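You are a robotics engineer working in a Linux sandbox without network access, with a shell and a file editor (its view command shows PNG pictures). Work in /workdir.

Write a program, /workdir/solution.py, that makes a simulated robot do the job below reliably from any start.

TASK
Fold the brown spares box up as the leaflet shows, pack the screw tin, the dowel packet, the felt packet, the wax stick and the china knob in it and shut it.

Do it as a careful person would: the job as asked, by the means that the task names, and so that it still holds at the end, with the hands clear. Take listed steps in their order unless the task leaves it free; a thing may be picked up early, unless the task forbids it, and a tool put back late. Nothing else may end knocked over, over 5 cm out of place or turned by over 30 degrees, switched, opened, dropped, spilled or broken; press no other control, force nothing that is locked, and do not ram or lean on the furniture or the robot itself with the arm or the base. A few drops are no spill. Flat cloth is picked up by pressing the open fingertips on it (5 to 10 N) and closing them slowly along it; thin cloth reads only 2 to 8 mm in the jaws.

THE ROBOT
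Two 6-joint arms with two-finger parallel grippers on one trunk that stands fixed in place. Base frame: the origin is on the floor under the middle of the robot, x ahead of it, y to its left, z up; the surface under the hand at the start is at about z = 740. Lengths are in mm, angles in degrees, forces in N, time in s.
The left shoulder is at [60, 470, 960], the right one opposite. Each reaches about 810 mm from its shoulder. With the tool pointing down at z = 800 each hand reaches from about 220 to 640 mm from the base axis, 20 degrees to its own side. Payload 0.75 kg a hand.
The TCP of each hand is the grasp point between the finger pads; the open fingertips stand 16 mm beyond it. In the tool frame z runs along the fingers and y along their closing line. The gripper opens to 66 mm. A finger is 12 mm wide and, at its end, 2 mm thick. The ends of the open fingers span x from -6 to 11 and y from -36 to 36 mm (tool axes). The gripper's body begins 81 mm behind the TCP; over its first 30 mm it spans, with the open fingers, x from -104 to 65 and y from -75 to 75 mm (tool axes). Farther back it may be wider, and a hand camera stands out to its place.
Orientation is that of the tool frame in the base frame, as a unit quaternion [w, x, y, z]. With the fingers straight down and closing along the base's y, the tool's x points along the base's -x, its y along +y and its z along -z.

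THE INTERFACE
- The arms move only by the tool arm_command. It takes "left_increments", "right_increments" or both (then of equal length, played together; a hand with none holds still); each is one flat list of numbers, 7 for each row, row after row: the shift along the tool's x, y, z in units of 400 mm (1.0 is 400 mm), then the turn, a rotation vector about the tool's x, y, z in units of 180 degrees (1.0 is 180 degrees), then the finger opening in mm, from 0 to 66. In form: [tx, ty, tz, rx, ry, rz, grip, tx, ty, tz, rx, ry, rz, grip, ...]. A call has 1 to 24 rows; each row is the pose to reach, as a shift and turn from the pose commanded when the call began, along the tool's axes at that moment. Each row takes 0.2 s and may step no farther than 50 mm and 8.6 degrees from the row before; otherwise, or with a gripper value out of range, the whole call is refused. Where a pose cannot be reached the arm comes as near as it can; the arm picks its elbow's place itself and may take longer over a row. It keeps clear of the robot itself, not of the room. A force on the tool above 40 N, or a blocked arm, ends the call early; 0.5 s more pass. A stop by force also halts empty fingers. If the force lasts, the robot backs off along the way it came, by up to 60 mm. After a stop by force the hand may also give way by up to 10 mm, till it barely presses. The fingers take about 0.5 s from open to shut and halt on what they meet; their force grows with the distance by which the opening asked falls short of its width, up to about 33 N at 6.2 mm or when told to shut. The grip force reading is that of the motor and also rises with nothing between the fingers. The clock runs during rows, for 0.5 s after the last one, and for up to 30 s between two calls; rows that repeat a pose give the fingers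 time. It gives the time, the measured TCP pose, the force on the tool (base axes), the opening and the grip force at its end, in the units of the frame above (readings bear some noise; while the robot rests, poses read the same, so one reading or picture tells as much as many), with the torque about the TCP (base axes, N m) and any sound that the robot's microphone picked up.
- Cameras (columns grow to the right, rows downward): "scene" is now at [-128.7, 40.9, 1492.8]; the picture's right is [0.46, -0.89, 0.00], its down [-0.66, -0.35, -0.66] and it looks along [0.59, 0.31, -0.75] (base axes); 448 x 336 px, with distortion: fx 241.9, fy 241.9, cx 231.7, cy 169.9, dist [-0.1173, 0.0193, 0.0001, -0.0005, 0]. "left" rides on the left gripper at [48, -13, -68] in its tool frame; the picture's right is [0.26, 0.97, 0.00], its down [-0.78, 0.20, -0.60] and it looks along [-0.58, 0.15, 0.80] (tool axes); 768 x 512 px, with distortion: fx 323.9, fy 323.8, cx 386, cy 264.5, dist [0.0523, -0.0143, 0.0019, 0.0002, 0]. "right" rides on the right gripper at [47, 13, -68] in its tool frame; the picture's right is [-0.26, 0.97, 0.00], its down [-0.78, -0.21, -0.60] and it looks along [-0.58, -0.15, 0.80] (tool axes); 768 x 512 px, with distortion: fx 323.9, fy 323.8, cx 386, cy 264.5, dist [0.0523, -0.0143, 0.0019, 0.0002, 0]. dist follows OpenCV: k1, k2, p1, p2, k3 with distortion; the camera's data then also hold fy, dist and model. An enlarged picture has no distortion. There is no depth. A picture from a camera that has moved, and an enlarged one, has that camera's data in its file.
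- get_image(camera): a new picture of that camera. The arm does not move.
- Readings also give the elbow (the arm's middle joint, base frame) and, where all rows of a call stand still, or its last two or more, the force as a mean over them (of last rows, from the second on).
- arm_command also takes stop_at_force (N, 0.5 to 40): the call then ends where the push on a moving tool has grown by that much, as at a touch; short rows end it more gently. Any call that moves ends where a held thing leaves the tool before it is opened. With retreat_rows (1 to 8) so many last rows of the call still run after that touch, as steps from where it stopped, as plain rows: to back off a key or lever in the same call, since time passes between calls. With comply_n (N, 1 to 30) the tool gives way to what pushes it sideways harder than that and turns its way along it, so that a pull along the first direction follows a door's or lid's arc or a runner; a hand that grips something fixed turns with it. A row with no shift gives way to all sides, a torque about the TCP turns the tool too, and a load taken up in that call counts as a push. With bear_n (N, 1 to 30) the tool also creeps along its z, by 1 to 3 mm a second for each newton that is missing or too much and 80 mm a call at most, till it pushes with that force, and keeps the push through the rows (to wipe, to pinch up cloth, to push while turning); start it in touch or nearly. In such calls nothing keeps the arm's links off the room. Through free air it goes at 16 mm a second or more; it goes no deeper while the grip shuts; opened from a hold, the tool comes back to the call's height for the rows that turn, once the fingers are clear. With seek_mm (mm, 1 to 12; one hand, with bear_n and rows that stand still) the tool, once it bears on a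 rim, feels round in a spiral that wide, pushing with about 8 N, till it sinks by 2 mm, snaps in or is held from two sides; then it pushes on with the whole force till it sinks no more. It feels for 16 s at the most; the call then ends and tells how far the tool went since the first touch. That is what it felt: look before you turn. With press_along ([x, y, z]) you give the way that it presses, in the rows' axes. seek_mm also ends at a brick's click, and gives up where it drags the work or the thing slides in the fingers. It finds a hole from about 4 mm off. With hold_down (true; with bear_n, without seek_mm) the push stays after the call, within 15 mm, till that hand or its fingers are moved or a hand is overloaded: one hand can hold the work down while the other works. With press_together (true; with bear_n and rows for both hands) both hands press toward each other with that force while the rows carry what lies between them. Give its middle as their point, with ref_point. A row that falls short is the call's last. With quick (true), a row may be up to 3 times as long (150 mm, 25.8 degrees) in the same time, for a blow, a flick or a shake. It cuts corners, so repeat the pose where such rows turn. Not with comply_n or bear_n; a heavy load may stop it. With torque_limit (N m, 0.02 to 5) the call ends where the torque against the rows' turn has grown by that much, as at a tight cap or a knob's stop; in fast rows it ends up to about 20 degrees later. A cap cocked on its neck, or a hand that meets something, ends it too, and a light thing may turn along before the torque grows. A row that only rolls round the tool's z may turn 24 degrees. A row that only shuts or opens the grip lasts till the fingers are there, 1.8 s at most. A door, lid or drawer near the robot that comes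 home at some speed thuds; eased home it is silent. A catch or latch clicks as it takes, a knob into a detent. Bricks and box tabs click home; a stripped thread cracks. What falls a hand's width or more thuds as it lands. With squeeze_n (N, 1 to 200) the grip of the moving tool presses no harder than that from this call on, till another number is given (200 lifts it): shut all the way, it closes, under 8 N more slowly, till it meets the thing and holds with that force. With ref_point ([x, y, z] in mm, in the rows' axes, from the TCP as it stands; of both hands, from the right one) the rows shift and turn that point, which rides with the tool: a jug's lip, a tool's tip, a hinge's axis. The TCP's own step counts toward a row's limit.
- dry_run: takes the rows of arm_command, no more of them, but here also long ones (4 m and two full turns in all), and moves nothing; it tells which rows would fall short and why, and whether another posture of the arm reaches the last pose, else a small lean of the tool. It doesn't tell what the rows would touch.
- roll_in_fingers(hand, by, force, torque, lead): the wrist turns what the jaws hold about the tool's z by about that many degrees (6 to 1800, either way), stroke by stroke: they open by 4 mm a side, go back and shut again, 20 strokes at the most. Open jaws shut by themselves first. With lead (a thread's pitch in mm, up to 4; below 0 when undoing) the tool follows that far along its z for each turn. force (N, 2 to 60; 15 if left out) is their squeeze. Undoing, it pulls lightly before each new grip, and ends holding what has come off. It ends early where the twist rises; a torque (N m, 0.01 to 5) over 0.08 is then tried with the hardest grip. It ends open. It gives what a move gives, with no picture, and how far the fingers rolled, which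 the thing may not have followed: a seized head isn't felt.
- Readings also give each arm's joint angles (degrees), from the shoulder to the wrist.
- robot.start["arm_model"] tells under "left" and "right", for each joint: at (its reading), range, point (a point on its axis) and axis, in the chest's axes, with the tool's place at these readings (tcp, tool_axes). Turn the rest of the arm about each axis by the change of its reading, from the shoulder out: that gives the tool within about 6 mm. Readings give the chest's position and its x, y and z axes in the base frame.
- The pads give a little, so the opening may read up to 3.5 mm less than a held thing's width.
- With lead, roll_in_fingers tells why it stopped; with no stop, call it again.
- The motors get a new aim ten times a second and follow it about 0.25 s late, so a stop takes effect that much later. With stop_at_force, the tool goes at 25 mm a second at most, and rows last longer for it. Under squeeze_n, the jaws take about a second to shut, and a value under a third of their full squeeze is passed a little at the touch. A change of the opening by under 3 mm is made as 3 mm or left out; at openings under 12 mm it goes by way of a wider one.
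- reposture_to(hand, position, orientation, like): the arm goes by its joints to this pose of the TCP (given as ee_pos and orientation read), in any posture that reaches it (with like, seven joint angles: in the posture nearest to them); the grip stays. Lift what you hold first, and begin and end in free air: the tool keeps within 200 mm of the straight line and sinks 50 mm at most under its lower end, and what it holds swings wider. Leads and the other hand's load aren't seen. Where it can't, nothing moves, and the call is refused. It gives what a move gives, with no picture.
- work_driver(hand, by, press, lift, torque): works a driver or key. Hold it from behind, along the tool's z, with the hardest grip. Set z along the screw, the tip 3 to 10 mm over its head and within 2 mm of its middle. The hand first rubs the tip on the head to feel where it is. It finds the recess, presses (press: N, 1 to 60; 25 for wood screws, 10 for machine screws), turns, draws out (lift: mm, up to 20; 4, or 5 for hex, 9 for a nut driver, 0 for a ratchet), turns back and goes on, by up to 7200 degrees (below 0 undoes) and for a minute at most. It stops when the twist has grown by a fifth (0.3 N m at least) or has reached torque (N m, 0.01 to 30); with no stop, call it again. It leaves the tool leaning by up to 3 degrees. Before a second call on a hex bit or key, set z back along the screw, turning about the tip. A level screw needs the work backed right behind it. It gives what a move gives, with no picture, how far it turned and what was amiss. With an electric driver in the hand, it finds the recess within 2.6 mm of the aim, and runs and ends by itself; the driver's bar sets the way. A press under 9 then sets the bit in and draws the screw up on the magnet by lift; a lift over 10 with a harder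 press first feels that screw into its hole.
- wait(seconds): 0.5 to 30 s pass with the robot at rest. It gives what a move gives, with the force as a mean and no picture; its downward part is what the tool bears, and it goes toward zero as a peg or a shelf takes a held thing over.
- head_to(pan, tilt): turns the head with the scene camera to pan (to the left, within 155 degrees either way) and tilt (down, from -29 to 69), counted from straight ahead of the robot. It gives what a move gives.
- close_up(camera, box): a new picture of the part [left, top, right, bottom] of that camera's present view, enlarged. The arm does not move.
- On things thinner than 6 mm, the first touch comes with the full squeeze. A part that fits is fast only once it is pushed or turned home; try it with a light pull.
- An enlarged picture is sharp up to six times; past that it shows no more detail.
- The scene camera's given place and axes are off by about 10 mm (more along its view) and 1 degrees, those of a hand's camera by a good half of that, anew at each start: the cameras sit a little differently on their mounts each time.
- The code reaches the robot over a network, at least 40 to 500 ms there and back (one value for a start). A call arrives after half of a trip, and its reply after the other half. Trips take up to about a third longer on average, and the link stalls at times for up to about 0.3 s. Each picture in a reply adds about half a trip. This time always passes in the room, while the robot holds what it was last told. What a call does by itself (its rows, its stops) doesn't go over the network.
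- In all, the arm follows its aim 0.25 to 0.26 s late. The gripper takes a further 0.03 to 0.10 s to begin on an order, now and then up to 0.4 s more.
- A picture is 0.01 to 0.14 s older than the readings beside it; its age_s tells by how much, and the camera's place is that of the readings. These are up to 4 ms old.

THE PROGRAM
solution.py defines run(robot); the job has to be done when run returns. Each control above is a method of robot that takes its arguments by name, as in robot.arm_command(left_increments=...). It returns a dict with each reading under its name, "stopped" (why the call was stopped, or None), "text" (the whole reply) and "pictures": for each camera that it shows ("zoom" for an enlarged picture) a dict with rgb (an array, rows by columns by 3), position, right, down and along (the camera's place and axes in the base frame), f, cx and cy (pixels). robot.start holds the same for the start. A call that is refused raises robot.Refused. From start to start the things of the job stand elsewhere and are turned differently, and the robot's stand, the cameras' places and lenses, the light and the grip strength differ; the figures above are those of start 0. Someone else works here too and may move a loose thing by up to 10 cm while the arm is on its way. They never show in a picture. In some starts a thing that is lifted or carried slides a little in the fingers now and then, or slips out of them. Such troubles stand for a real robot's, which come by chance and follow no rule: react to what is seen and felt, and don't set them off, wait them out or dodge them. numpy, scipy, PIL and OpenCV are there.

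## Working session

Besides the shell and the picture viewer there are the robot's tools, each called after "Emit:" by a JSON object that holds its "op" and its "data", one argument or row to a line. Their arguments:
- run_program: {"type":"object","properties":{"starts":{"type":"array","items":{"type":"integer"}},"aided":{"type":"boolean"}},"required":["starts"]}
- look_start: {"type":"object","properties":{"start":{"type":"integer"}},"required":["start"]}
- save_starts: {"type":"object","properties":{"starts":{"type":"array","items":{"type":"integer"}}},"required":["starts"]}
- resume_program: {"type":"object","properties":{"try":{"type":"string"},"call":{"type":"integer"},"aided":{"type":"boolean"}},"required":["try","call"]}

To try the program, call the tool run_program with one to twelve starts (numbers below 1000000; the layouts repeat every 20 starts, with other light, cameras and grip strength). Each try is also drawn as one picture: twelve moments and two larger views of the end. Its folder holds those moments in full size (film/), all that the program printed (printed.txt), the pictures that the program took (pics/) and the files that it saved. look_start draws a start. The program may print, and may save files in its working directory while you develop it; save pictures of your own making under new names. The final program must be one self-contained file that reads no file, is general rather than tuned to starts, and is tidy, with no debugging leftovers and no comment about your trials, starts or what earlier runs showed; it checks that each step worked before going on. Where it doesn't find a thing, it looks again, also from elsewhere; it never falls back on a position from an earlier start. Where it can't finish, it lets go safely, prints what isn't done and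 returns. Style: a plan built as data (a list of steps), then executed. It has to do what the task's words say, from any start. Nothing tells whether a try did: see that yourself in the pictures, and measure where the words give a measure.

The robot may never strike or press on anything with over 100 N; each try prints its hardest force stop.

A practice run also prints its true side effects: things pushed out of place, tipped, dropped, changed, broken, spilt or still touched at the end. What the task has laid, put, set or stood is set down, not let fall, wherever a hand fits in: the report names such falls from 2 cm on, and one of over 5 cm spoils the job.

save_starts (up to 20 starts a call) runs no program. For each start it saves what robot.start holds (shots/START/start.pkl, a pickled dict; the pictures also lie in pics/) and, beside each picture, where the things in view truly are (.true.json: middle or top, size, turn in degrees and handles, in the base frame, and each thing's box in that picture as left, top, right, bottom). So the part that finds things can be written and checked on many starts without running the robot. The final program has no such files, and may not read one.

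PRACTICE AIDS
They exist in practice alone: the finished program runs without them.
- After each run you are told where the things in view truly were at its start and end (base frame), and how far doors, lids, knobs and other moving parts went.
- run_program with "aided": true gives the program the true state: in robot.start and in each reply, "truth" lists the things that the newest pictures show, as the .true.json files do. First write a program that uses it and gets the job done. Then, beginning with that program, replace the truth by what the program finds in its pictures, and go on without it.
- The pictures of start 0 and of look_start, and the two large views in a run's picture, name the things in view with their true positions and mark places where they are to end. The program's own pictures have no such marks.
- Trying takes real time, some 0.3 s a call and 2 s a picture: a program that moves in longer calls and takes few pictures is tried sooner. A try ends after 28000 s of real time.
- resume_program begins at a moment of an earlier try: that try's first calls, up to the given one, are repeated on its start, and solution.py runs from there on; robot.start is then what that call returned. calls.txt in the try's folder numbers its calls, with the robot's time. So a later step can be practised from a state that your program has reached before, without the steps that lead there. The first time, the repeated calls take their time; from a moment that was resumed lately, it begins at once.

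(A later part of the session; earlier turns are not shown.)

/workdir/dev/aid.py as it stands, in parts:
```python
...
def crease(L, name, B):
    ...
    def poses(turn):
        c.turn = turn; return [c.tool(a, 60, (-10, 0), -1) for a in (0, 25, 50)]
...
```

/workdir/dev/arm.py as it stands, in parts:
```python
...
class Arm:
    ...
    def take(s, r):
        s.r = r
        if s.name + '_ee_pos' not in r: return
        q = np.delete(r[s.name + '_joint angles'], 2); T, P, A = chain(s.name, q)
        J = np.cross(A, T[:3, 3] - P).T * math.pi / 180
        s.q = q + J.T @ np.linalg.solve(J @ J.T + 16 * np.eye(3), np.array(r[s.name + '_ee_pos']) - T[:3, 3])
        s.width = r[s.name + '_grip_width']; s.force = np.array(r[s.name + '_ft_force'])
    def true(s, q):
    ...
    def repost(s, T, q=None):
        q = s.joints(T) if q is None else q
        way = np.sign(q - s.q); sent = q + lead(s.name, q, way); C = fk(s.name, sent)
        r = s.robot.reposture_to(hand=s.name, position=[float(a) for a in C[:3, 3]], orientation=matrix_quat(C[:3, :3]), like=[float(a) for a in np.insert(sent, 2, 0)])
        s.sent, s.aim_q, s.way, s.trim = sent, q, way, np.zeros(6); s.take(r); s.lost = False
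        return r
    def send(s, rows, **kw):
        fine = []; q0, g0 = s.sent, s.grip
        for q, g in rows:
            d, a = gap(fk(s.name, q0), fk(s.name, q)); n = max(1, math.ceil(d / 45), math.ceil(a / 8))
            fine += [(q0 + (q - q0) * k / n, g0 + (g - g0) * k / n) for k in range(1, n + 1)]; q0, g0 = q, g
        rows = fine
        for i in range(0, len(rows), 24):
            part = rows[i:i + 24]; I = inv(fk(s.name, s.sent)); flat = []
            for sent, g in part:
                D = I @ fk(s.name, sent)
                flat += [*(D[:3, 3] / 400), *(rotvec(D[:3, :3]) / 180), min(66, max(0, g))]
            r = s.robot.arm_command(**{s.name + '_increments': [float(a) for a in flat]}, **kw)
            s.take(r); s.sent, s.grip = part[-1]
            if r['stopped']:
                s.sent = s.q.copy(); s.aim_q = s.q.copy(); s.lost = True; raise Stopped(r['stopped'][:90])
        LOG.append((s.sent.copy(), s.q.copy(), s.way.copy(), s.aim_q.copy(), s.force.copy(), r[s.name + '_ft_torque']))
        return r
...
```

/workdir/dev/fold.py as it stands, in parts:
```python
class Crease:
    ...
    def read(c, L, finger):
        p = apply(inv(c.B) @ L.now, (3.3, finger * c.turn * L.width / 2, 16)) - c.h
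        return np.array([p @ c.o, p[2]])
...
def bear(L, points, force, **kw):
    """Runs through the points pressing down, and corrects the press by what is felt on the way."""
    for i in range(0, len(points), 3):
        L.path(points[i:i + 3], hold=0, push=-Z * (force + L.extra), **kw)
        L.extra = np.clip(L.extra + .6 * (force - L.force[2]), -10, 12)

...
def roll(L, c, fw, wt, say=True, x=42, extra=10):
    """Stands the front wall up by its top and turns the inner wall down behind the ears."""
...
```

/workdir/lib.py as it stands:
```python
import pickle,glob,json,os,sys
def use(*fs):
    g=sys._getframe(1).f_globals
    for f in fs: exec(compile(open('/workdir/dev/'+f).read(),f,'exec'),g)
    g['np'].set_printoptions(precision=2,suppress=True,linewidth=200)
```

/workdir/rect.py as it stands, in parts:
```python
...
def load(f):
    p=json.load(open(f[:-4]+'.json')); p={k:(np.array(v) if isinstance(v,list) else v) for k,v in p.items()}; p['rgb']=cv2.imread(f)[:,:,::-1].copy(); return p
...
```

```bash
cd /workdir; mkdir -p old; cp dev/*.py old/; cat > dev/a_base.py <<'E'
"""Folds the spares box, packs the five parts in it and shuts it.

Lengths are in mm, angles in degrees, forces in N. Poses are 4 x 4 matrices in the robot's base frame.
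"""
import itertools
import math
import re

import cv2
import numpy as np
from scipy.ndimage import gaussian_filter1d
from scipy.optimize import least_squares
from scipy.spatial.transform import Rotation

TABLE = 740.0
X, Y, Z = np.eye(3)


class Trouble(Exception):
    """A step can't go on as planned."""


# ---------------------------------------------------------------- geometry

def cs(a):
    return math.cos(math.radians(a)), math.sin(math.radians(a))


def heading(a):
    return np.array(cs(a))


def bearing(v):
    return math.degrees(math.atan2(v[1], v[0]))


def wrapped(a, period=360):
    return (a + period / 2) % period - period / 2


def rx(a):
    c, s = cs(a)
    return np.array([[1, 0, 0], [0, c, -s], [0, s, c]])


def ry(a):
    c, s = cs(a)
    return np.array([[c, 0, s], [0, 1, 0], [-s, 0, c]])


def rz(a):
    c, s = cs(a)
    return np.array([[c, -s, 0], [s, c, 0], [0, 0, 1]])


def unit(v):
    v = np.asarray(v, float)
    return v / np.maximum(np.linalg.norm(v, axis=-1, keepdims=True), 1e-9)


def dot(a, b):
    return (a * b).sum(-1)


def rotvec(R):
    return np.degrees(Rotation.from_matrix(R).as_rotvec())


def from_rotvec(v):
    return Rotation.from_rotvec(np.radians(v)).as_matrix()


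def frame(z, y):
    z = unit(z)
    y = unit(np.asarray(y, float) - z * (z @ y))
    return np.column_stack([np.cross(y, z), y, z])


def pose(R, p=(0, 0, 0)):
    T = np.eye(4)
    T[:3, :3], T[:3, 3] = R, p
    return T


def inv(T):
    return pose(T[:3, :3].T, -T[:3, :3].T @ T[:3, 3])


def apply(T, P):
    return np.asarray(P, float) @ T[:3, :3].T + T[:3, 3]


def at(R, point, target):
    """The pose with the axes R that brings one of its points to the target."""
    return pose(R, np.asarray(target, float) - R @ np.asarray(point, float))


def moved(T, shift):
    return pose(T[:3, :3], T[:3, 3] + shift)


def nudge(x):
    return pose(from_rotvec(x[:3]), x[3:6])


def blend(A, B, s):
    turn = rotvec(A[:3, :3].T @ B[:3, :3])
    return pose(A[:3, :3] @ from_rotvec(s * turn), A[:3, 3] + s * (B[:3, 3] - A[:3, 3]))


def gap(A, B):
    """Distance and angle between two poses."""
    return np.linalg.norm(A[:3, 3] - B[:3, 3]), np.linalg.norm(rotvec(A[:3, :3].T @ B[:3, :3]))


def yaw_of(T):
    return bearing(T[:2, 0])


def in_polygon(polygon, P):
    a = np.asarray(polygon, float)
    b = np.roll(a, -1, 0)
    x, y = P[:, :1], P[:, 1:2]
    left = x < a[:, 0] + (y - a[:, 1]) * (b[:, 0] - a[:, 0]) / (b[:, 1] - a[:, 1] + 1e-9)
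    return (((a[:, 1] > y) != (b[:, 1] > y)) & left).sum(1) % 2 == 1


E
cat > dev/b_arm.py <<'E'
# ---------------------------------------------------------------- the arms

SIDE = {'left': -1, 'right': 1}
Q_LOW = np.array([-175, -104, 2, -175, -105, -175.0])
Q_HIGH = np.array([175, 70, 178, 175, 126, 175.0])
ELBOW_BEND, LINK, HAND = 59.55, 300.0, 199.7
TOOL_AXES = np.array([[0, 0, 1], [0, 1, 0], [-1, 0, 0.0]])
DOWN = frame(-Z, Y)
OPEN = 66.0
TIP = np.array([3.3, 0, 16])
FULL_GRIP = 200
MOUNT = {name: pose(frame([-.577, -.153 * m, .802], [-.778, -.205 * m, -.597]), [47.4, 12.5 * m, -68.4])
         for name, m in SIDE.items()}


def shoulder(name):
    return np.array([60, -470.0 * SIDE[name], 960])


def chain(name, q):
    """The tool's pose, and a point and the direction of each joint's axis."""
    m, S = SIDE[name], shoulder(name)
    R1 = rz(m * q[0])
    R2 = R1 @ ry(q[1])
    R3 = R2 @ ry(q[2] - 90)
    R4 = R3 @ rx(m * q[3])
    R5 = R4 @ ry(q[4])
    R6 = R5 @ rx(m * q[5])
    E = S + R2 @ [ELBOW_BEND, 0, LINK]
    W = E + R3[:, 0] * LINK
    axes = np.array([m * Z, R1[:, 1], R1[:, 1], m * R3[:, 0], R4[:, 1], m * R5[:, 0]])
    return pose(R6 @ TOOL_AXES, W + R6[:, 0] * HAND), np.array([S, S, E, W, W, W]), axes


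def fk(name, q):
    return chain(name, q)[0]


def ik(name, T, near=None):
    m, R6 = SIDE[name], T[:3, :3] @ TOOL_AXES.T
    d = T[:3, 3] - HAND * R6[:, 0] - shoulder(name)
    a, b, span = math.hypot(ELBOW_BEND, LINK), LINK, np.linalg.norm(d)
    if not 80 < span < a + b - 0.01:
        return None
    q1, up = bearing(d), bearing([math.hypot(d[0], d[1]), d[2]])
    q2 = 90 - up - math.degrees(math.acos((a * a + span * span - b * b) / (2 * a * span))) - bearing([LINK, ELBOW_BEND])
    q3 = 90 - up + math.degrees(math.acos((b * b + span * span - a * a) / (2 * b * span))) - q2
    M = (rz(q1) @ ry(q2 + q3 - 90)).T @ R6
    q5 = math.degrees(math.acos(np.clip(M[0, 0], -1, 1)))
    both = [np.array([m * q1, q2, q3, m * bearing([-s * M[2, 0], s * M[1, 0]]), s * q5,
                      m * bearing([s * M[0, 2], s * M[0, 1]])]) for s in (1, -1)]
    return both[0] if near is None else min(both, key=lambda q: np.abs(q - near)[3:].sum())


def lead(name, q, way, push=None):
    """How far the soft joints must be told beyond q to get there against sag and friction, and to push with a force."""
    T, P, A = chain(name, q)
    masses = [((P[1] + P[2]) / 2, 0.8, 1), ((P[2] + P[3]) / 2, 0.7, 2), (0.6 * P[3] + 0.4 * T[:3, 3], 0.8, 5)]
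    weight = sum(-9.81e-3 * mass * np.cross(A, p - P)[:, 2] * (np.arange(6) <= link) for p, mass, link in masses)
    friction = np.array([.2, .6, .5, .1, .15, .03])
    torque = friction * way
    if push is not None:
        torque = torque + np.cross(A, T[:3, 3] - P) @ push / 1000
    side = np.clip(torque / friction, -1, 1)
    play = np.array([.19, .42 + .09 * abs(weight[1]), .41, .17, .22, .18])
    sag = np.array([0, .15, 0, 0, 0, 0]) + np.array([0, .17, .145, .5, .55, 0]) * weight
    return side * play - sag + (torque - friction * side) / np.array([3.5, 6.5, 6.5, .9, 1.8, .5])


class Slipped(Trouble):
    """What the hand carried has left it."""


class Arm:
    """One arm, moved in true poses: the errors of its readings and the give of its joints are allowed for."""

    def __init__(self, robot, name):
        self.robot, self.name = robot, name
        self.offset, self.shift, self.mount = np.zeros(6), np.zeros(3), MOUNT[name]
        self.way, self.extra_press = np.zeros(6), 0.0
        self.carrying, self.lost = False, True
        self.take(robot.start)
        self.sent, self.aim_q, self.grip = self.q.copy(), self.q.copy(), self.width

    def take(self, reply):
        q = np.delete(reply[self.name + '_joint angles'], 2)
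        T, P, A = chain(self.name, q)
        J = np.radians(np.cross(A, T[:3, 3] - P).T)
        self.q = q + J.T @ np.linalg.solve(J @ J.T + 16 * np.eye(3), np.array(reply[self.name + '_ee_pos']) - T[:3, 3])
        self.width, self.force = reply[self.name + '_grip_width'], np.array(reply[self.name + '_ft_force'])
        self.reply = reply

    def true(self, q):
        return moved(fk(self.name, q + self.offset), self.shift)

    @property
    def now(self):
        return self.true(self.q)

    @property
    def aim(self):
        return self.true(self.aim_q)

    def joints(self, T, near=None):
        q = ik(self.name, moved(T, -self.shift), None if near is None else near + self.offset)
        return None if q is None else q - self.offset

    def room(self, T):
        """How far the joints stay from their limits at this pose; below 0 where it is out of reach."""
        q = self.joints(T)
        return -999 if q is None else min(np.minimum(q - Q_LOW, Q_HIGH - q).min(), 168 - q[2])

    def wait(self, seconds):
        self.take(self.robot.wait(seconds=seconds))

    def swing(self, T):
        """Goes to a pose in free air by the joints."""
        q = self.joints(T)
        if q is None:
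            raise Trouble('a pose is out of reach')
        way = np.sign(q - self.q)
        sent = q + lead(self.name, q, way)
        C = fk(self.name, sent)
        reply = self.robot.reposture_to(hand=self.name, position=C[:3, 3].tolist(),
                                        orientation=np.roll(Rotation.from_matrix(C[:3, :3]).as_quat(), 1).tolist(),
                                        like=np.insert(sent, 2, 0).tolist())
        self.sent, self.aim_q, self.way, self.lost = sent, q, way, False
        self.heed(reply)

    def heed(self, reply):
        """Takes in a move's reply. Gives the row at which a released grip cut it short, if it did."""
        self.take(reply)
        if not reply['stopped']:
            return None
        self.sent = self.q.copy()
        row = re.search(r'row (\d+).*held thing', reply['stopped'])
        if row and not self.carrying:
            return int(row.group(1))
        self.aim_q, self.lost = self.q.copy(), True
        raise (Slipped if row else Trouble)(reply['stopped'])

    def send(self, rows, **options):
        """Plays rows of (joint angles, opening)."""
        while rows:
            start, q0, g0, flat, ends = inv(fk(self.name, self.sent)), self.sent, self.grip, [], []
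            for q, g in rows:
                mm, deg = gap(fk(self.name, q0), fk(self.name, q))
                n = max(1, math.ceil(mm / 45), math.ceil(deg / 8))
                if ends and ends[-1] + n > 24:
                    break
                for f in np.arange(1, n + 1) / n:
                    D = start @ fk(self.name, q0 + (q - q0) * f)
                    flat += [*(D[:3, 3] / 400), *(rotvec(D[:3, :3]) / 180), min(OPEN, max(0, g0 + (g - g0) * f))]
                q0, g0 = q, g
                ends.append(len(flat) // 7)
            reply = self.robot.arm_command(**{self.name + '_increments': [float(a) for a in flat]}, **options)
            self.sent, self.grip = q0, g0
            cut = self.heed(reply)
            done = len(ends) if cut is None else sum(end < cut for end in ends)
            self.grip = g0 if cut is None else rows[done][1]
            rows = rows[done:]

    def path(self, points, mm=25, deg=6.5, hold=1, push=None, **options):
        """Goes in straight lines through poses, or (pose, opening) pairs, at so many mm and degrees a row."""
        rows, A, g0, q, turned_at = [], self.aim, self.grip, self.aim_q, self.aim_q
        for point in points:
            B, g = point if isinstance(point, tuple) else (point, g0)
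            far, round_by = gap(A, B)
            n = max(1, math.ceil(far / mm - 1e-6), math.ceil(round_by / deg - 1e-6))
            todo = [(i / n, 1 / n) for i in range(n, 0, -1)]
            while todo:
                f, step = todo.pop()
                ahead = self.joints(blend(A, B, f), q)
                if ahead is None or (ahead < Q_LOW).any() or (ahead > Q_HIGH).any():
                    raise Trouble('a path leaves the reach of the arm')
                if abs(ahead[3] - q[3]) > 6 and step > .02 / n:
                    todo += [(f, step / 2), (f - step / 2, step / 2)]
                    continue
                q = ahead
                going = np.abs(q - turned_at) > 0.08
                self.way, turned_at = np.where(going, np.sign(q - turned_at), self.way), np.where(going, q, turned_at)
                rows.append((q + lead(self.name, q, self.way, push), g0 + (g - g0) * f))
            A, g0 = B, g
        self.aim_q = q
        self.send(rows + rows[-1:] * hold, **options)

    def bear(self, points, force, **options):
        """Runs through the points pressing down, and corrects the press by what is felt on the way."""
        for i in range(0, len(points), 3):
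            self.path(points[i:i + 3], hold=0, push=-Z * (force + self.extra_press), **options)
            self.extra_press = np.clip(self.extra_press + .6 * (force - self.force[2]), -10, 12)

    def rise(self, by):
        self.path([moved(self.aim, Z * by)], hold=0)

    def travel(self, T, opening=OPEN, height=TABLE + 190):
        """Goes up to a safe height, over, and down to the pose."""
        self.extra_press = 0.0
        over = moved(T, Z * max(0, height - T[2, 3]))
        if self.aim[2, 3] < height - 1:
            self.path([(moved(self.aim, Z * (height - self.aim[2, 3])), opening)], mm=35, hold=0)
        self.swing(over)
        if over[2, 3] > T[2, 3] or self.grip != opening:
            self.path([(T, opening)], mm=30)

    def let_go(self):
        """Opens the hand and draws it back and up from wherever it is."""
        self.carrying = False
        for _ in range(3):
            T = self.aim
            back = moved(T, 8 * Z - 12 * T[:3, 2])
            try:
                return self.path([(back, OPEN), moved(back, 40 * Z - 50 * T[:3, 2])], mm=8, squeeze_n=FULL_GRIP)
            except Trouble:
                continue


E
cat > dev/c_box.py <<'E'
# ---------------------------------------------------------------- the box

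CARD, HALF_U, HALF_V, WALL, ROLL, LID, FLAP = 2.8, 96.4, 81.6, 55.0, 6.8, 153.6, 47.0


def mirrored(half):
    return half + [(-u, v) for u, v in reversed(half)]


def flipped(polygon, su, sv):
    return [(su * u, sv * v) for u, v in polygon]


EAR = [(99.3, 78.2), (149.9, 78.2), (149.9, 118), (140.5, 138.4), (99.3, 138.4)]
WING = [(92.3, 143), (97.5, 143), (110.5, 150.5), (122, 163), (131.5, 178), (139.3, 194.5), (139.3, 265.2),
        (94, 283), (92.3, 283)]
SIDE_WALL = [(96.4, -78.2), (151.7, -78.2), (151.7, 78.2), (96.4, 78.2)]
# For each panel, in the flat blank (u across, v toward the lid): its parent, a point of its crease,
# the way it points from there, and its outline.
PANELS = {
    'base': (None, None, None, mirrored([(96.4, -81.6), (96.4, 81.6)])),
    'left side': ('base', (-96.4, 0), (-1, 0), flipped(SIDE_WALL, -1, 1)),
    'right side': ('base', (96.4, 0), (1, 0), SIDE_WALL),
    'left front ear': ('left side', (0, -78.2), (0, -1), flipped(EAR, -1, -1)),
    'right front ear': ('right side', (0, -78.2), (0, -1), flipped(EAR, 1, -1)),
    'left back ear': ('left side', (0, 78.2), (0, 1), flipped(EAR, -1, 1)),
    'right back ear': ('right side', (0, 78.2), (0, 1), EAR),
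    'front wall': ('base', (0, -81.6), (0, -1), mirrored([(96.4, -81.6), (96.4, -136.6)])),
    'wall top': ('front wall', (0, -136.6), (0, -1), mirrored([(93.8, -136.6), (93.8, -143.4)])),
    'inner wall': ('wall top', (0, -143.4), (0, -1), mirrored(
        [(93.8, -143.4), (91, -196.8), (71.2, -196.8), (69.7, -199.8), (36.6, -199.8), (35, -196.8)])),
    'back wall': ('base', (0, 81.6), (0, 1), mirrored([(96.4, 81.6), (96.4, 136.4)])),
    'lid': ('back wall', (0, 136.4), (0, 1), mirrored([(92.3, 136.4), (92.3, 290)])),
    'left lid wing': ('lid', (-92.3, 0), (-1, 0), flipped(WING, -1, 1)),
    'right lid wing': ('lid', (92.3, 0), (1, 0), WING),
    'lid flap': ('lid', (0, 290), (0, 1), mirrored([(87.6, 290), (75.8, 337)])),
}
NAMES = list(PANELS)
HINGES = NAMES[1:]


def lineage(name):
    return [] if name is None else [name] + lineage(PANELS[name][0])


def hinge_axis(name):
    way = PANELS[name][2]
    return np.array([way[1], -way[0], 0.0])


def edge_samples(step=5.0):
    """Points along the panels' edges: panel, place, direction, outward normal, and 1 for a cut or 0 for a crease."""
    rows = []
    for k, name in enumerate(NAMES):
        polygon = np.array(PANELS[name][3], float)
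        for a, b in zip(polygon, np.roll(polygon, -1, 0)):
            d = unit(b - a)
            n = np.array([d[1], -d[0]])
            if in_polygon(polygon, ((a + b) / 2 + .3 * n)[None])[0]:
                n = -n
            count = round(np.linalg.norm(b - a) / step)
            for p in a + np.outer((np.arange(count) + .5) / max(count, 1), b - a):
                beside = [o for o in NAMES if o != name and in_polygon(PANELS[o][3], (p + .5 * n)[None])[0]]
                if not any(PANELS[o][0] == name for o in beside):
                    rows.append((k, *p, *d, *n, PANELS[name][0] not in beside))
    return np.array(rows)


EDGES = edge_samples()
CARRIES = {name: np.array([name in lineage(other) for other in NAMES]) for name in NAMES}


class Box:
    """Where the box lies and how far each crease is folded."""

    def __init__(self, x, y, yaw, angles=None):
        self.x, self.y, self.yaw = x, y, yaw
        self.angles = dict(angles or dict.fromkeys(HINGES, 0.0))
        self.pose = pose(rz(yaw), (x, y, TABLE + CARD / 2))

    def __getitem__(self, name):
        return self.angles[name]

    def placed(self, x, y, yaw):
        return Box(x, y, yaw, self.angles)

    def folded(self, angles):
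        return Box(self.x, self.y, self.yaw, {**self.angles, **angles})

    def panels(self):
        """For each panel, the pose that takes its flat coordinates into the room."""
        T = {'base': self.pose}
        for name in HINGES:
            parent, point, way, _ = PANELS[name]
            R = ry(-way[0] * self[name]) if way[0] else rx(way[1] * self[name])
            T[name] = T[parent] @ at(R, (*point, 0), (*point, 0))
        return T


def first_hit(panels, eye, rays):
    """The multiple of each ray at which it first meets a panel."""
    best = np.full(len(rays), np.inf)
    for name, T in panels.items():
        o, d = (eye - T[:3, 3]) @ T[:3, :3], rays @ T[:3, :3]
        s = -o[2] / (d[:, 2] + 1e-9)
        hit = (s > 0) & (s < best) & in_polygon(PANELS[name][3], o[:2] + s[:, None] * d[:, :2])
        best[hit] = s[hit]
    return best


E
cat > dev/d_see.py <<'E'
# ---------------------------------------------------------------- pictures

def blurred(image, sigma):
    return cv2.GaussianBlur(image, (0, 0), sigma)


def sample(image, uv):
    grid = uv.astype(np.float32).reshape(len(uv), -1, 2)
    values = cv2.remap(image, grid[..., 0], grid[..., 1], cv2.INTER_LINEAR, borderMode=cv2.BORDER_CONSTANT)
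    return values.reshape(uv.shape[:-1] + image.shape[2:])


def finger_corners(width, sign, back):
    """The corners, in the tool frame, of a finger's last so many mm."""
    half = width / 2 + .04
    return np.array([[x, sign * y, 16 - d] for d in (0, back) for x, y in (
        (8.4 + .2 * d, half + 1.63 + .44 * d), (8.4 + .2 * d, half + .098 * d),
        (-1.7 - .356 * d, half + .098 * d), (-1.7 - .356 * d, half + 1.63 + .44 * d))])


class View:
    """A picture with the pose of its camera. For a hand's camera that pose follows from the arm's calibration."""

    def __init__(self, picture, arm=None):
        self.rgb, self.arm = picture['rgb'], arm
        self.lens = (picture['f'], picture.get('fy', picture['f']), picture['cx'], picture['cy'], *picture['dist'][:4])
        self.given = pose(frame(picture['along'], picture['down']), picture['position'])
        self.correction = np.zeros(6)
        self.log = np.log(blurred(self.rgb.astype(np.float32), .8) + 12)
        covered = cv2.morphologyEx((self.rgb.max(2) < 75).astype(np.uint8), cv2.MORPH_OPEN, np.ones((5, 5), np.uint8))
        if arm:
            self.q, self.width = arm.q.copy(), arm.width
            self.cover_fingers(covered)
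        self.clear = 1 - cv2.dilate(covered, np.ones((9, 9), np.uint8)).astype(np.float32)
        self.outline, self.lines = self.edge_maps()

    @property
    def camera(self):
        return (self.arm.true(self.q) @ self.arm.mount if self.arm else self.given) @ nudge(self.correction)

    def pixels(self, P, camera=None):
        """Where points show, and whether they lie before the camera."""
        P = apply(inv(self.camera if camera is None else camera), P)
        fx, fy, cx, cy, k1, k2, p1, p2 = self.lens
        z = np.maximum(P[..., 2], 1.0)
        x, y = P[..., 0] / z, P[..., 1] / z
        r = np.minimum(x * x + y * y, 2.6)
        k = 1 + k1 * r + k2 * r * r
        uv = np.stack([fx * (x * k + 2 * p1 * x * y + p2 * (r + 2 * x * x)) + cx,
                       fy * (y * k + p1 * (r + 2 * y * y) + 2 * p2 * x * y) + cy], -1)
        return np.clip(uv, -3000, 3000)

    def cover_fingers(self, covered):
        for sign in (-1, 1):
            knuckle = np.array([[x, sign * (self.width / 2 + y), z] for y in (4, 27)
                                for x, z in ((22, -36), (30, -48), (-24, -40), (-28, -60), (26, -58))])
            for C in (finger_corners(self.width, sign, 55), knuckle):
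                P = np.concatenate([C + (c - C) * f for c in C for f in (0, .25, .5)])
                P = P[apply(inv(self.arm.mount), P)[:, 2] > 8]
                cv2.fillConvexPoly(covered, cv2.convexHull(self.pixels(P, self.arm.mount).astype(np.int32)), 1)

    def edge_maps(self):
        """Smoothed fields of the sharp edges: from card toward table, and (as doubled angles) of any kind."""
        sharp = blurred(self.log, .7) - blurred(self.log, 4) * .8
        gx, gy = (cv2.Sobel(sharp, cv2.CV_32F, *order, scale=1 / 8) for order in ((1, 0), (0, 1)))
        paler = np.array([-.5, .8, .7], np.float32)
        outline = np.dstack([gx @ paler, gy @ paler])
        outline /= np.sqrt(dot(outline, outline) + .02 ** 2)[..., None]
        xx, xy, yy = dot(gx, gx), dot(gx, gy), dot(gy, gy)
        lines = np.dstack([xx - yy, 2 * xy]) / (xx + yy + .025 ** 2)[..., None]
        return outline * self.clear[..., None], lines * self.clear[..., None]

    def nearest_edge(self, uv, normal, reach, signed):
        """For each point, how far along its normal the likeliest edge lies, and whether there is one."""
        steps = np.arange(-reach - 2, reach + 2.1, .5)
        line = uv[:, None] + normal[:, None] * steps[:, None]
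        slope = 2 * gaussian_filter1d(sample(self.log, line), 1.5, axis=1, order=1)
        strength = np.where(signed[:, None], slope @ [-.1, .5, .6], np.linalg.norm(slope, axis=2) / 1.8)
        strength[cv2.erode(sample(self.clear, line), np.ones((1, 9), np.uint8)) < 1] = 0
        peak = (strength > np.roll(strength, 1, 1)) & (strength >= np.roll(strength, -1, 1)) & (np.abs(steps) <= reach)
        k = (peak * np.minimum(strength, .06) * np.exp(-.7 * (steps / reach) ** 2)).argmax(1).clip(1, len(steps) - 2)
        a, b, c = (strength[np.arange(len(uv)), k + i] for i in (-1, 0, 1))
        found = peak[np.arange(len(uv)), k] & (b > .012) & (a != 0) & (c != 0)
        return steps[k] + .25 * (a - c) / np.minimum(a - 2 * b + c, -1e-6), found


def finger_outline(width, mount):
    """Points on the outline of the fingers as their camera sees them, and the outline's direction there."""
    points, ways = [], []
    for sign in (-1, 1):
        C = finger_corners(width, sign, 40)
        P = apply(inv(mount), C)
        xy = (P[:, :2] / P[:, 2:]).astype(np.float32)
        hull = cv2.convexHull(xy, returnPoints=False)[:, 0]
        for a, b in zip(hull, np.roll(hull, -1)):
            if min(a, b) < 4:
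                n = int(np.linalg.norm(xy[a] - xy[b]) * (108 if max(a, b) < 4 else 40))
                points += [C[a] + (C[b] - C[a]) * f for f in np.linspace(0, 1, n + 2)[1:-1]]
                ways += [unit(C[b] - C[a])] * n
    return np.array(points), np.array(ways)


def finger_edges(view, mount, reach):
    """Outline points of the fingers, with the places and normals of the dark edges found for them."""
    P, D = finger_outline(view.width, mount)
    uv = view.pixels(P, mount)
    normal = unit(view.pixels(P + .2 * D, mount) - uv)[:, ::-1] * [1, -1]
    steps = np.arange(-reach - 2, reach + 2.1, .5)
    line = np.exp(sample(view.log, uv[:, None] + normal[:, None] * steps[:, None])).mean(2)
    slope = np.where(np.roll(line, 6, 1) < 105, 2 * gaussian_filter1d(line, 2, axis=1, order=1), 0)[:, 4:-4]
    k = slope.argmax(1)
    inside = ((uv > reach + 8) & (uv < np.array(view.rgb.shape[1::-1]) - reach - 8)).all(1)
    i = np.flatnonzero((slope.max(1) > 8) & inside & (k > 0) & (k < slope.shape[1] - 1))
    a, b, c = (slope[i, k[i] + j] for j in (-1, 0, 1))
    offset = steps[4:-4][k[i]] + .25 * (a - c) / np.minimum(a - 2 * b + c, -1e-6)
    return P[i], uv[i] + normal[i] * offset[:, None], normal[i]


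def fit_mount(name, views):
    """How the camera truly sits on the hand, from where the fingers show at several openings."""
    x, spread = np.zeros(6), np.array([.8, .8, .8, 8, 8, 20])
    for reach in (40, 25, 12, 6, 3):
        found = [finger_edges(view, MOUNT[name] @ nudge(x), reach) for view in views]

        def misses(x):
            mount = MOUNT[name] @ nudge(x)
            return np.concatenate([dot(view.pixels(P, mount) - uv, normal)
                                   for view, (P, uv, normal) in zip(views, found)] + [x / spread])
        x = least_squares(misses, x, loss='cauchy', f_scale=reach / 5).x
    return MOUNT[name] @ nudge(x)


E
cat > dev/e_track.py <<'E'
# ---------------------------------------------------------------- finding the box

def seen_edges(view, box, panels=None):
    """The edge points that the view should show: panel, place, pixel, normal in the picture, and if against the table."""
    E = EDGES if panels is None else EDGES[panels[EDGES[:, 0].astype(int)]]
    T, camera = box.panels(), view.camera
    k, eye = E[:, 0].astype(int), camera[:3, 3]
    M = np.array([T[name] for name in NAMES])[k, :3]
    P, along, out = (np.einsum('nij,nj->ni', M[:, :, :2], E[:, i:i + 2]) for i in (1, 3, 5))
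    P += M[:, :, 3]
    aside = unit(np.cross(P - eye, along))
    aside *= np.sign(dot(aside, out))[:, None]
    P += M[:, :, 2] * np.sign(dot(M[:, :, 2], aside))[:, None] * CARD / 2
    far = np.linalg.norm(P - eye, axis=1)
    before, behind = (first_hit(T, eye, np.concatenate([P, P + 4 * aside]) - eye).reshape(2, -1) - 1) * far
    bare = np.isinf(behind)
    shown = (before > -5) & (bare | (behind > 6) & (E[:, 7] > 0)) & ((P - eye) @ camera[:3, 2] > .45 * far)
    uv = view.pixels(P, camera)
    normal = unit(view.pixels(P + .2 * along, camera) - uv)[:, ::-1] * [1, -1]
    normal *= np.sign(dot(normal, view.pixels(P + .2 * aside, camera) - uv))[:, None]
    return k[shown], P[shown], uv[shown], normal[shown], bare[shown]


def agreement(maps, uv, normal, bare):
    """How well the picture's edges bear out each point. uv may hold several trial places for each."""
    if not len(uv):
        return np.zeros(uv.shape[:-1])
    nx, ny = normal.T
    weights = np.column_stack([normal * bare[:, None], np.column_stack([nx * nx - ny * ny, 2 * nx * ny]) * ~bare[:, None]])
    return np.einsum('n...c,nc->n...', sample(maps, uv), weights)


def smoothed_maps(view, sigma):
    return blurred(np.dstack([view.outline, view.lines]), sigma) * math.hypot(1, sigma / 1.2)


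def search_place(views, box, panels, reach, turns, step):
    """Tries the box at all places near its last one and gives the best."""
    shifts = np.array(list(itertools.product(np.arange(-reach, reach + .1, step), repeat=2)))
    shifts, middle = np.pad(shifts, ((0, 0), (0, 1))), box.pose[:3, 3]
    score = np.zeros((len(turns), len(shifts)))
    for view in views:
        maps, camera = smoothed_maps(view, max(1, step * view.lens[0] / 550)), view.camera
        for i, turn in enumerate(turns):
            _, P, _, normal, bare = seen_edges(view, box.placed(box.x, box.y, box.yaw + turn), panels)
            some = slice(0, None, max(2, int(step / 2)))
            uv = view.pixels(P[some, None] + shifts, camera)
            score[i] += agreement(maps, uv, normal[some], bare[some]).sum(0)
    i, j = np.unravel_index(score.argmax(), score.shape)
    return box.placed(*(middle + shifts[j])[:2], box.yaw + turns[i])


def search_angles(views, box, ranges):
    """Tries one or two creases at all angles in their ranges and gives the best."""
    maps = [smoothed_maps(view, 1.5) for view in views]
    panels = np.any([CARRIES[name] for name in ranges], 0)

    def score(trial):
        total = 0
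        for view, m in zip(views, maps):
            _, _, uv, normal, bare = seen_edges(view, trial, panels)
            if len(uv):
                total += (agreement(m, uv, normal, bare) - .15 * sample(view.clear, uv)).sum()
        return total
    grid = itertools.product(*(np.arange(low, high + 1, 3.0) for low, high in ranges.values()))
    return max((box.folded(dict(zip(ranges, angles))) for angles in grid), key=score)


def refine(views, box, reaches=(6, 4, 3, 2), creases=3.0, place=50.0, cameras=1.0, arm=None):
    """Moves the model onto the edges in the views. The numbers tell how far each kind of unknown is in doubt.

    With an arm, its joint offsets are fitted too. Gives the box and the share of its outline that was found.
    """
    spread = np.concatenate([[place, place, place / 3], np.full(len(HINGES), creases),
                             [.8, .6, .6, 3.5, 2, 2, 3, 3, 2] if arm else np.zeros(9),
                             np.tile([.2, .2, .15, .7, .7, .7], len(views)) * cameras]) + 1e-4
    own = 3 + len(HINGES) + 9
    x = np.concatenate([np.zeros(own - 9), np.r_[arm.offset, arm.shift] if arm else np.zeros(9), np.zeros(6 * len(views))])
    first = box
    for view in views:
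        view.correction = np.zeros(6)
    for reach in np.repeat(reaches, 2):
        H, g, hits, tried = np.diag(spread ** -2.0), -x / spread ** 2, 0, 0
        T = box.panels()
        for i, view in enumerate(views):
            k, P, uv, normal, bare = seen_edges(view, box)
            if not len(k):
                continue
            miss, found = view.nearest_edge(uv, normal, reach, bare)
            camera, clear = view.camera, sample(view.clear, uv) > .99
            hits, tried = hits + (found & bare & clear & (np.abs(miss) < 1.5)).sum(), tried + (bare & clear).sum()
            slope = np.column_stack([dot(view.pixels(P + .1 * e, camera) - uv, normal) * 10 for e in (X, Y, Z)])

            def turning(point, axis):
                return np.radians(np.cross(P - point, slope) @ axis)
            J = np.zeros((len(P), len(x)))
            J[:, :3] = np.column_stack([slope[:, :2], turning(box.pose[:3, 3], Z)])
            for j, name in enumerate(HINGES):
                J[:, 3 + j] = CARRIES[name][k] * turning(apply(T[name], (*PANELS[name][1], 0)), T[name][:3, :3] @ hinge_axis(name))
            if arm:
                _, points, axes = chain(arm.name, view.q + arm.offset)
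                J[:, own - 9:own] = -np.column_stack([*map(turning, points + arm.shift, axes), slope])
            J[:, own + 6 * i:own + 6 * i + 6] = -np.column_stack([turning(camera[:3, 3], camera[:3, :3]), slope @ camera[:3, :3]])
            weight = found * np.where(bare, .3, .1) / (1 + (miss / (reach / 3)) ** 2) * (2 / reach) ** 2
            H, g = H + J.T @ (J * weight[:, None]), g + J.T @ (weight * miss)
        x = x + np.linalg.solve(H, g)
        box = Box(first.x + x[0], first.y + x[1], first.yaw + x[2], {n: first[n] + a for n, a in zip(HINGES, x[3:])})
        for i, view in enumerate(views):
            view.correction = x[own + 6 * i:own + 6 * i + 6]
        if arm:
            arm.offset, arm.shift = x[own - 9:own - 3], x[own - 3:own]
    return box, hits / max(tried, 20)


def find_blank(view):
    """The flat blank, anywhere before the left arm."""
    box = search_place([view], Box(430, 380, 0), None, 240, np.arange(-90, 91, 4), 8)
    return refine([view], search_place([view], box, None, 12, np.arange(-4, 5), 3), (3, 2), creases=0)


def table_edge(view, box):
    """The x at which the pale table begins, before the box."""
    xs = box.x + np.arange(-300, -100, 2.0)
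    P = np.array([[(x, y, TABLE) for y in box.y + np.arange(-250, 200, 10)] for x in xs])
    bright = np.median(sample(view.log, view.pixels(P))[..., 1], axis=1)
    return xs[gaussian_filter1d(bright, 2, order=1).argmax()]


E
cat > t11.py <<'E'
from lib import *; use('a_base.py','b_arm.py','c_box.py','d_see.py','e_track.py'); import time
for s in range(20):
    d=pickle.load(open(f'shots/{s}/start.pkl','rb')); v=View(d['pictures']['scene']); t0=time.time()
    b,q=find_blank(v); t=[t for c in('scene','left') for t in json.load(open(f'shots/{s}/pics/000_{c}.true.json'))['things'] if t['name']=='brown spares box'][0]
    print(s,np.round([b.x-t['centre'][0],b.y-t['centre'][1],b.yaw-t['yaw']]),round(q,2),round(table_edge(v,b)-b.x),'%.0fs'%(time.time()-t0),end=' | ')
E
python3 t11.py
```

```text
0 [-18. -20.   0.] 0.78 -194 1s | 1 [11.  4.  0.] 0.99 -184 1s | 2 [ 9.  0. -0.] 0.97 -166 1s | 3 [ 1. -2. -0.] 0.97 -188 1s | 4 [3. 4. 1.] 0.98 -212 1s | 5 [4. 6. 0.] 0.96 -198 1s | 6 [ 15. -32.   1.] 0.81 -216 1s | 7 [-9. 10.  0.] 0.75 -154 1s | 8 [-16. 192. -64.] 0.24 -180 1s | 9 [  40.  163. -112.] 0.11 -186 1s | 10 [-14.   1.   0.] 1.0 -180 1s | 11 [-59. 221. -98.] 0.17 -120 1s | 12 [14. 23.  0.] 0.87 -202 1s | 13 [-17.  10.   1.] 0.97 -194 1s | 14 [ -7. -23.  -0.] 0.87 -158 1s | 15 [ 8. 24. -0.] 0.85 -170 1s | 16 [ 1. 15. -0.] 0.99 -182 1s | 17 [-8. 21. -1.] 0.95 -192 1s | 18 [5. 1. 0.] 0.99 -220 1s | 19 [13. 15. -1.] 0.99 -190 1s | 
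```

```bash
cd /workdir; cat > t12.py <<'E'
from lib import *; use('a_base.py','b_arm.py','c_box.py','d_see.py','e_track.py')
ims=[]
for s in (8,9,11):
    d=pickle.load(open(f'shots/{s}/start.pkl','rb')); v=View(d['pictures']['scene'])
    o=np.dstack([v.outline*127+128,0*v.clear+128]).astype('u1'); ims.append(np.vstack([v.rgb,o]))
cv2.imwrite('v/m.png',np.hstack(ims)[:,:,::-1])
E
python3 t12.py
```

```text
(no output)
```

View /workdir/v/m.png

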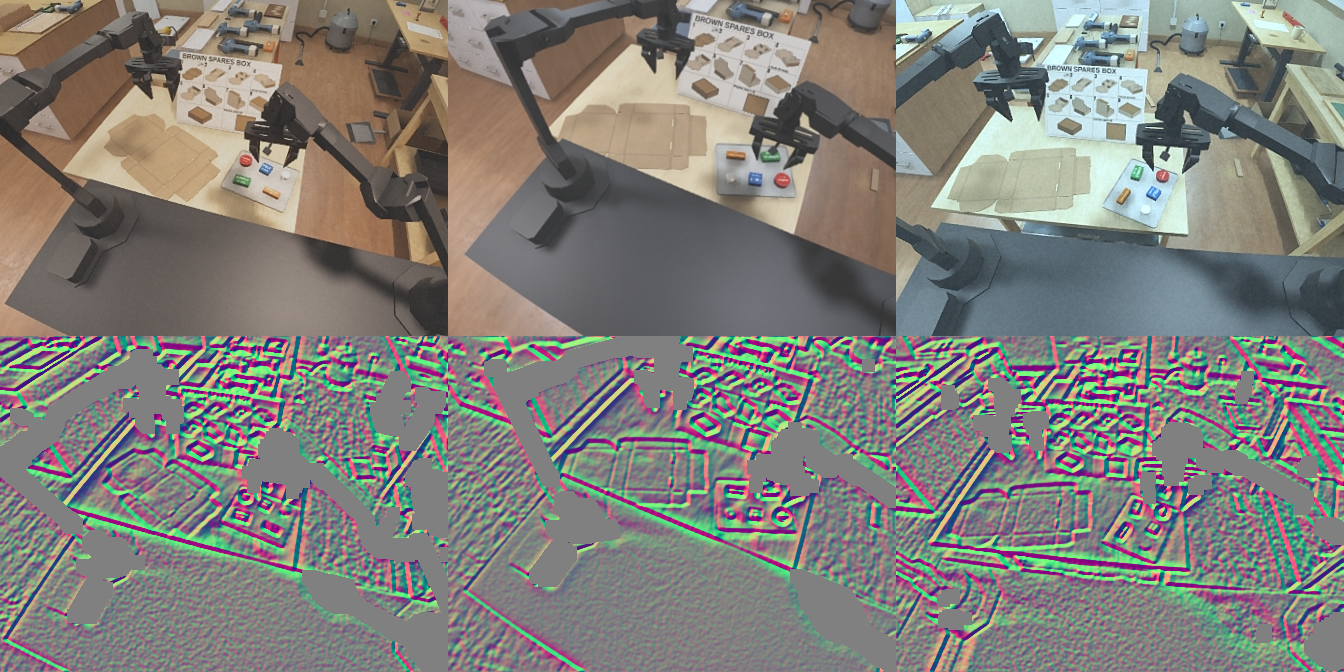

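```bash
cd /workdir; python3 - <<'E'
s=open('dev/d_see.py').read()
i=s.index("        sharp = blurred(self.log, .7)"); j=s.index("        return outline * self.clear")
s=s[:i]+'''        fine, soft = (np.stack([cv2.Sobel(blurred(self.log, sigma), cv2.CV_32F, *order, scale=1 / 8)
                                for order in ((1, 0), (0, 1))], 2) for sigma in (.7, 4))

        def weight(strength, wide, faint):
            sharp = np.maximum(strength - .8 * wide, 0)
            return (sharp ** 2 / (sharp ** 2 + faint ** 2) / (strength + 1e-6))[..., None]
        paler = np.array([-.3, .7, .6], np.float32)
        outline = fine @ paler * weight(*(np.linalg.norm(g @ paler, axis=2) for g in (fine, soft)), .012)
        gx, gy = fine[:, :, 0], fine[:, :, 1]
        strength, wide = (np.sqrt((g * g).sum((2, 3))) for g in (fine, soft))
        lines = np.dstack([dot(gx, gx) - dot(gy, gy), 2 * dot(gx, gy)]) * weight(strength, wide, .016) / (strength[..., None] + 1e-6)
'''+s[j:]
open('dev/d_see.py','w').write(s)
E
python3 t11.py
cat > t13.py <<'E'
from lib import *; use('a_base.py','b_arm.py','c_box.py','d_see.py','e_track.py'); import time
class Fake(Arm):
    def __init__(s,name): s.name=name; s.offset,s.shift,s.mount=np.zeros(6),np.zeros(3),MOUNT[name]
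def mk(e,arm,w):
    p={**e['pic'],'rgb':cv2.imdecode(e['pic']['rgb'],1)}
    arm.q=ik(arm.name,pose(frame(p['along'],p['down']),p['position'])@inv(MOUNT[arm.name]),ik(arm.name,e['cmd'])); arm.width=w
    return View(p,arm)
TR={13:(463.3,361.9,.37),1:(451.2,395.7,5.94),2:(431.8,387.2,-4.68)}
for s in (13,1,2):
    log=pickle.load(open(f'runs/007_start{s}/log.pkl','rb')); t0=time.time()
    L=Fake('left'); L.mount=fit_mount('left',[mk(e,L,w) for e,w in zip(log[:3],(66,45,25))]); D=inv(MOUNT['left'])@L.mount; print(rotvec(D[:3,:3]),D[:3,3])
    V=[mk(e,L,66) for e in log[12:]]; res=[]
    for sub in (V[:11],V[11:]):
        L.offset,L.shift=np.zeros(6),np.zeros(3); box=Box(TR[s][0]+20,TR[s][1]-20,TR[s][2]+2); done=[]
        for v in sub:
            if len(done)<3: 
                b1=search_place([v],box,None,70,np.arange(-8,9,2),5); b1,q=refine([v],b1,(14,9,6,4,3,2),creases=0,cameras=20); print(round(q,2),end=' ')
            done.append(v)
        box=search_place(sub[:1],box,None,70,np.arange(-8,9,2),5)
        box,q=refine(sub,box,(30,20,14,9,6,4,3,2,2),creases=0,arm=L); print(s,round(q,2),L.offset,L.shift,np.array([box.x,box.y,box.yaw]),'%.0fs'%(time.time()-t0))
E
python3 t13.py
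```

```text
0 [-16. -19.   0.] 0.81 -196 1s | 1 [11.  4.  0.] 0.99 -184 1s | 2 [ 9.  0. -0.] 0.97 -166 1s | 3 [ 1. -2. -0.] 0.97 -188 1s | 4 [3. 4. 1.] 0.98 -212 1s | 5 [4. 6. 0.] 0.96 -198 1s | 6 [ 15. -33.   1.] 0.79 -216 1s | 7 [-9. 10.  0.] 0.75 -154 1s | 8 [-14.   6.  -0.] 0.53 -172 1s | 9 [13. -3.  0.] 0.73 -152 1s | 10 [-14.   1.   0.] 1.0 -180 1s | 11 [-5.  5. -1.] 0.78 -184 1s | 12 [14. 23.  0.] 0.87 -202 1s | 13 [-17.  10.   1.] 0.97 -194 1s | 14 [ -7. -23.  -0.] 0.87 -158 1s | 15 [ 8. 24. -0.] 0.85 -170 1s | 16 [ 1. 15. -0.] 0.99 -182 1s | 17 [-8. 21. -1.] 0.95 -192 1s | 18 [5. 1. 0.] 0.99 -220 1s | 19 [13. 15. -1.] 0.99 -190 1s | [ 0.05  0.23 -0.46] [-2.49  2.13 -7.01]
0.96 0.63 0.97 13 0.96 [-0.01 -0.24  0.37  3.11  0.75 -0.1 ] [0.02 0.03 0.41] [457.84 353.53  -0.17] 6s
0.96 1.0 0.97 13 0.96 [-0.01 -0.13  0.18  3.16  0.87 -0.27] [0.   0.03 0.27] [458.27 353.04  -0.34] 7s
[0.34 0.77 0.11] [  1.81  -3.14 -12.98]
0.98 0.94 0.94 1 0.97 [-0.02  0.04 -0.11 -3.   -1.46 -1.26] [-0.04  0.02  0.49] [458.42 404.15   6.85] 6s
0.98 1.0 0.96 1 0.97 [ 0.02  0.17 -0.29 -2.98 -1.33 -1.15] [-0.03 -0.03  0.17] [459.22 404.35   6.93] 8s
[ 0.03  0.1  -0.65] [  5.05  -3.16 -12.79]
0.89 0.98 0.87 2 0.94 [ 0.02  0.23 -0.03 -4.19  1.07  1.33] [ 0.01 -0.04  1.53] [428.95 398.68  -3.81] 6s
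0.52 0.42 0.98 2 0.95 [ 0.1   0.17 -0.14 -4.17  1.2   1.28] [-0.05 -0.2   0.44] [429.56 398.2   -3.9 ] 7s
```

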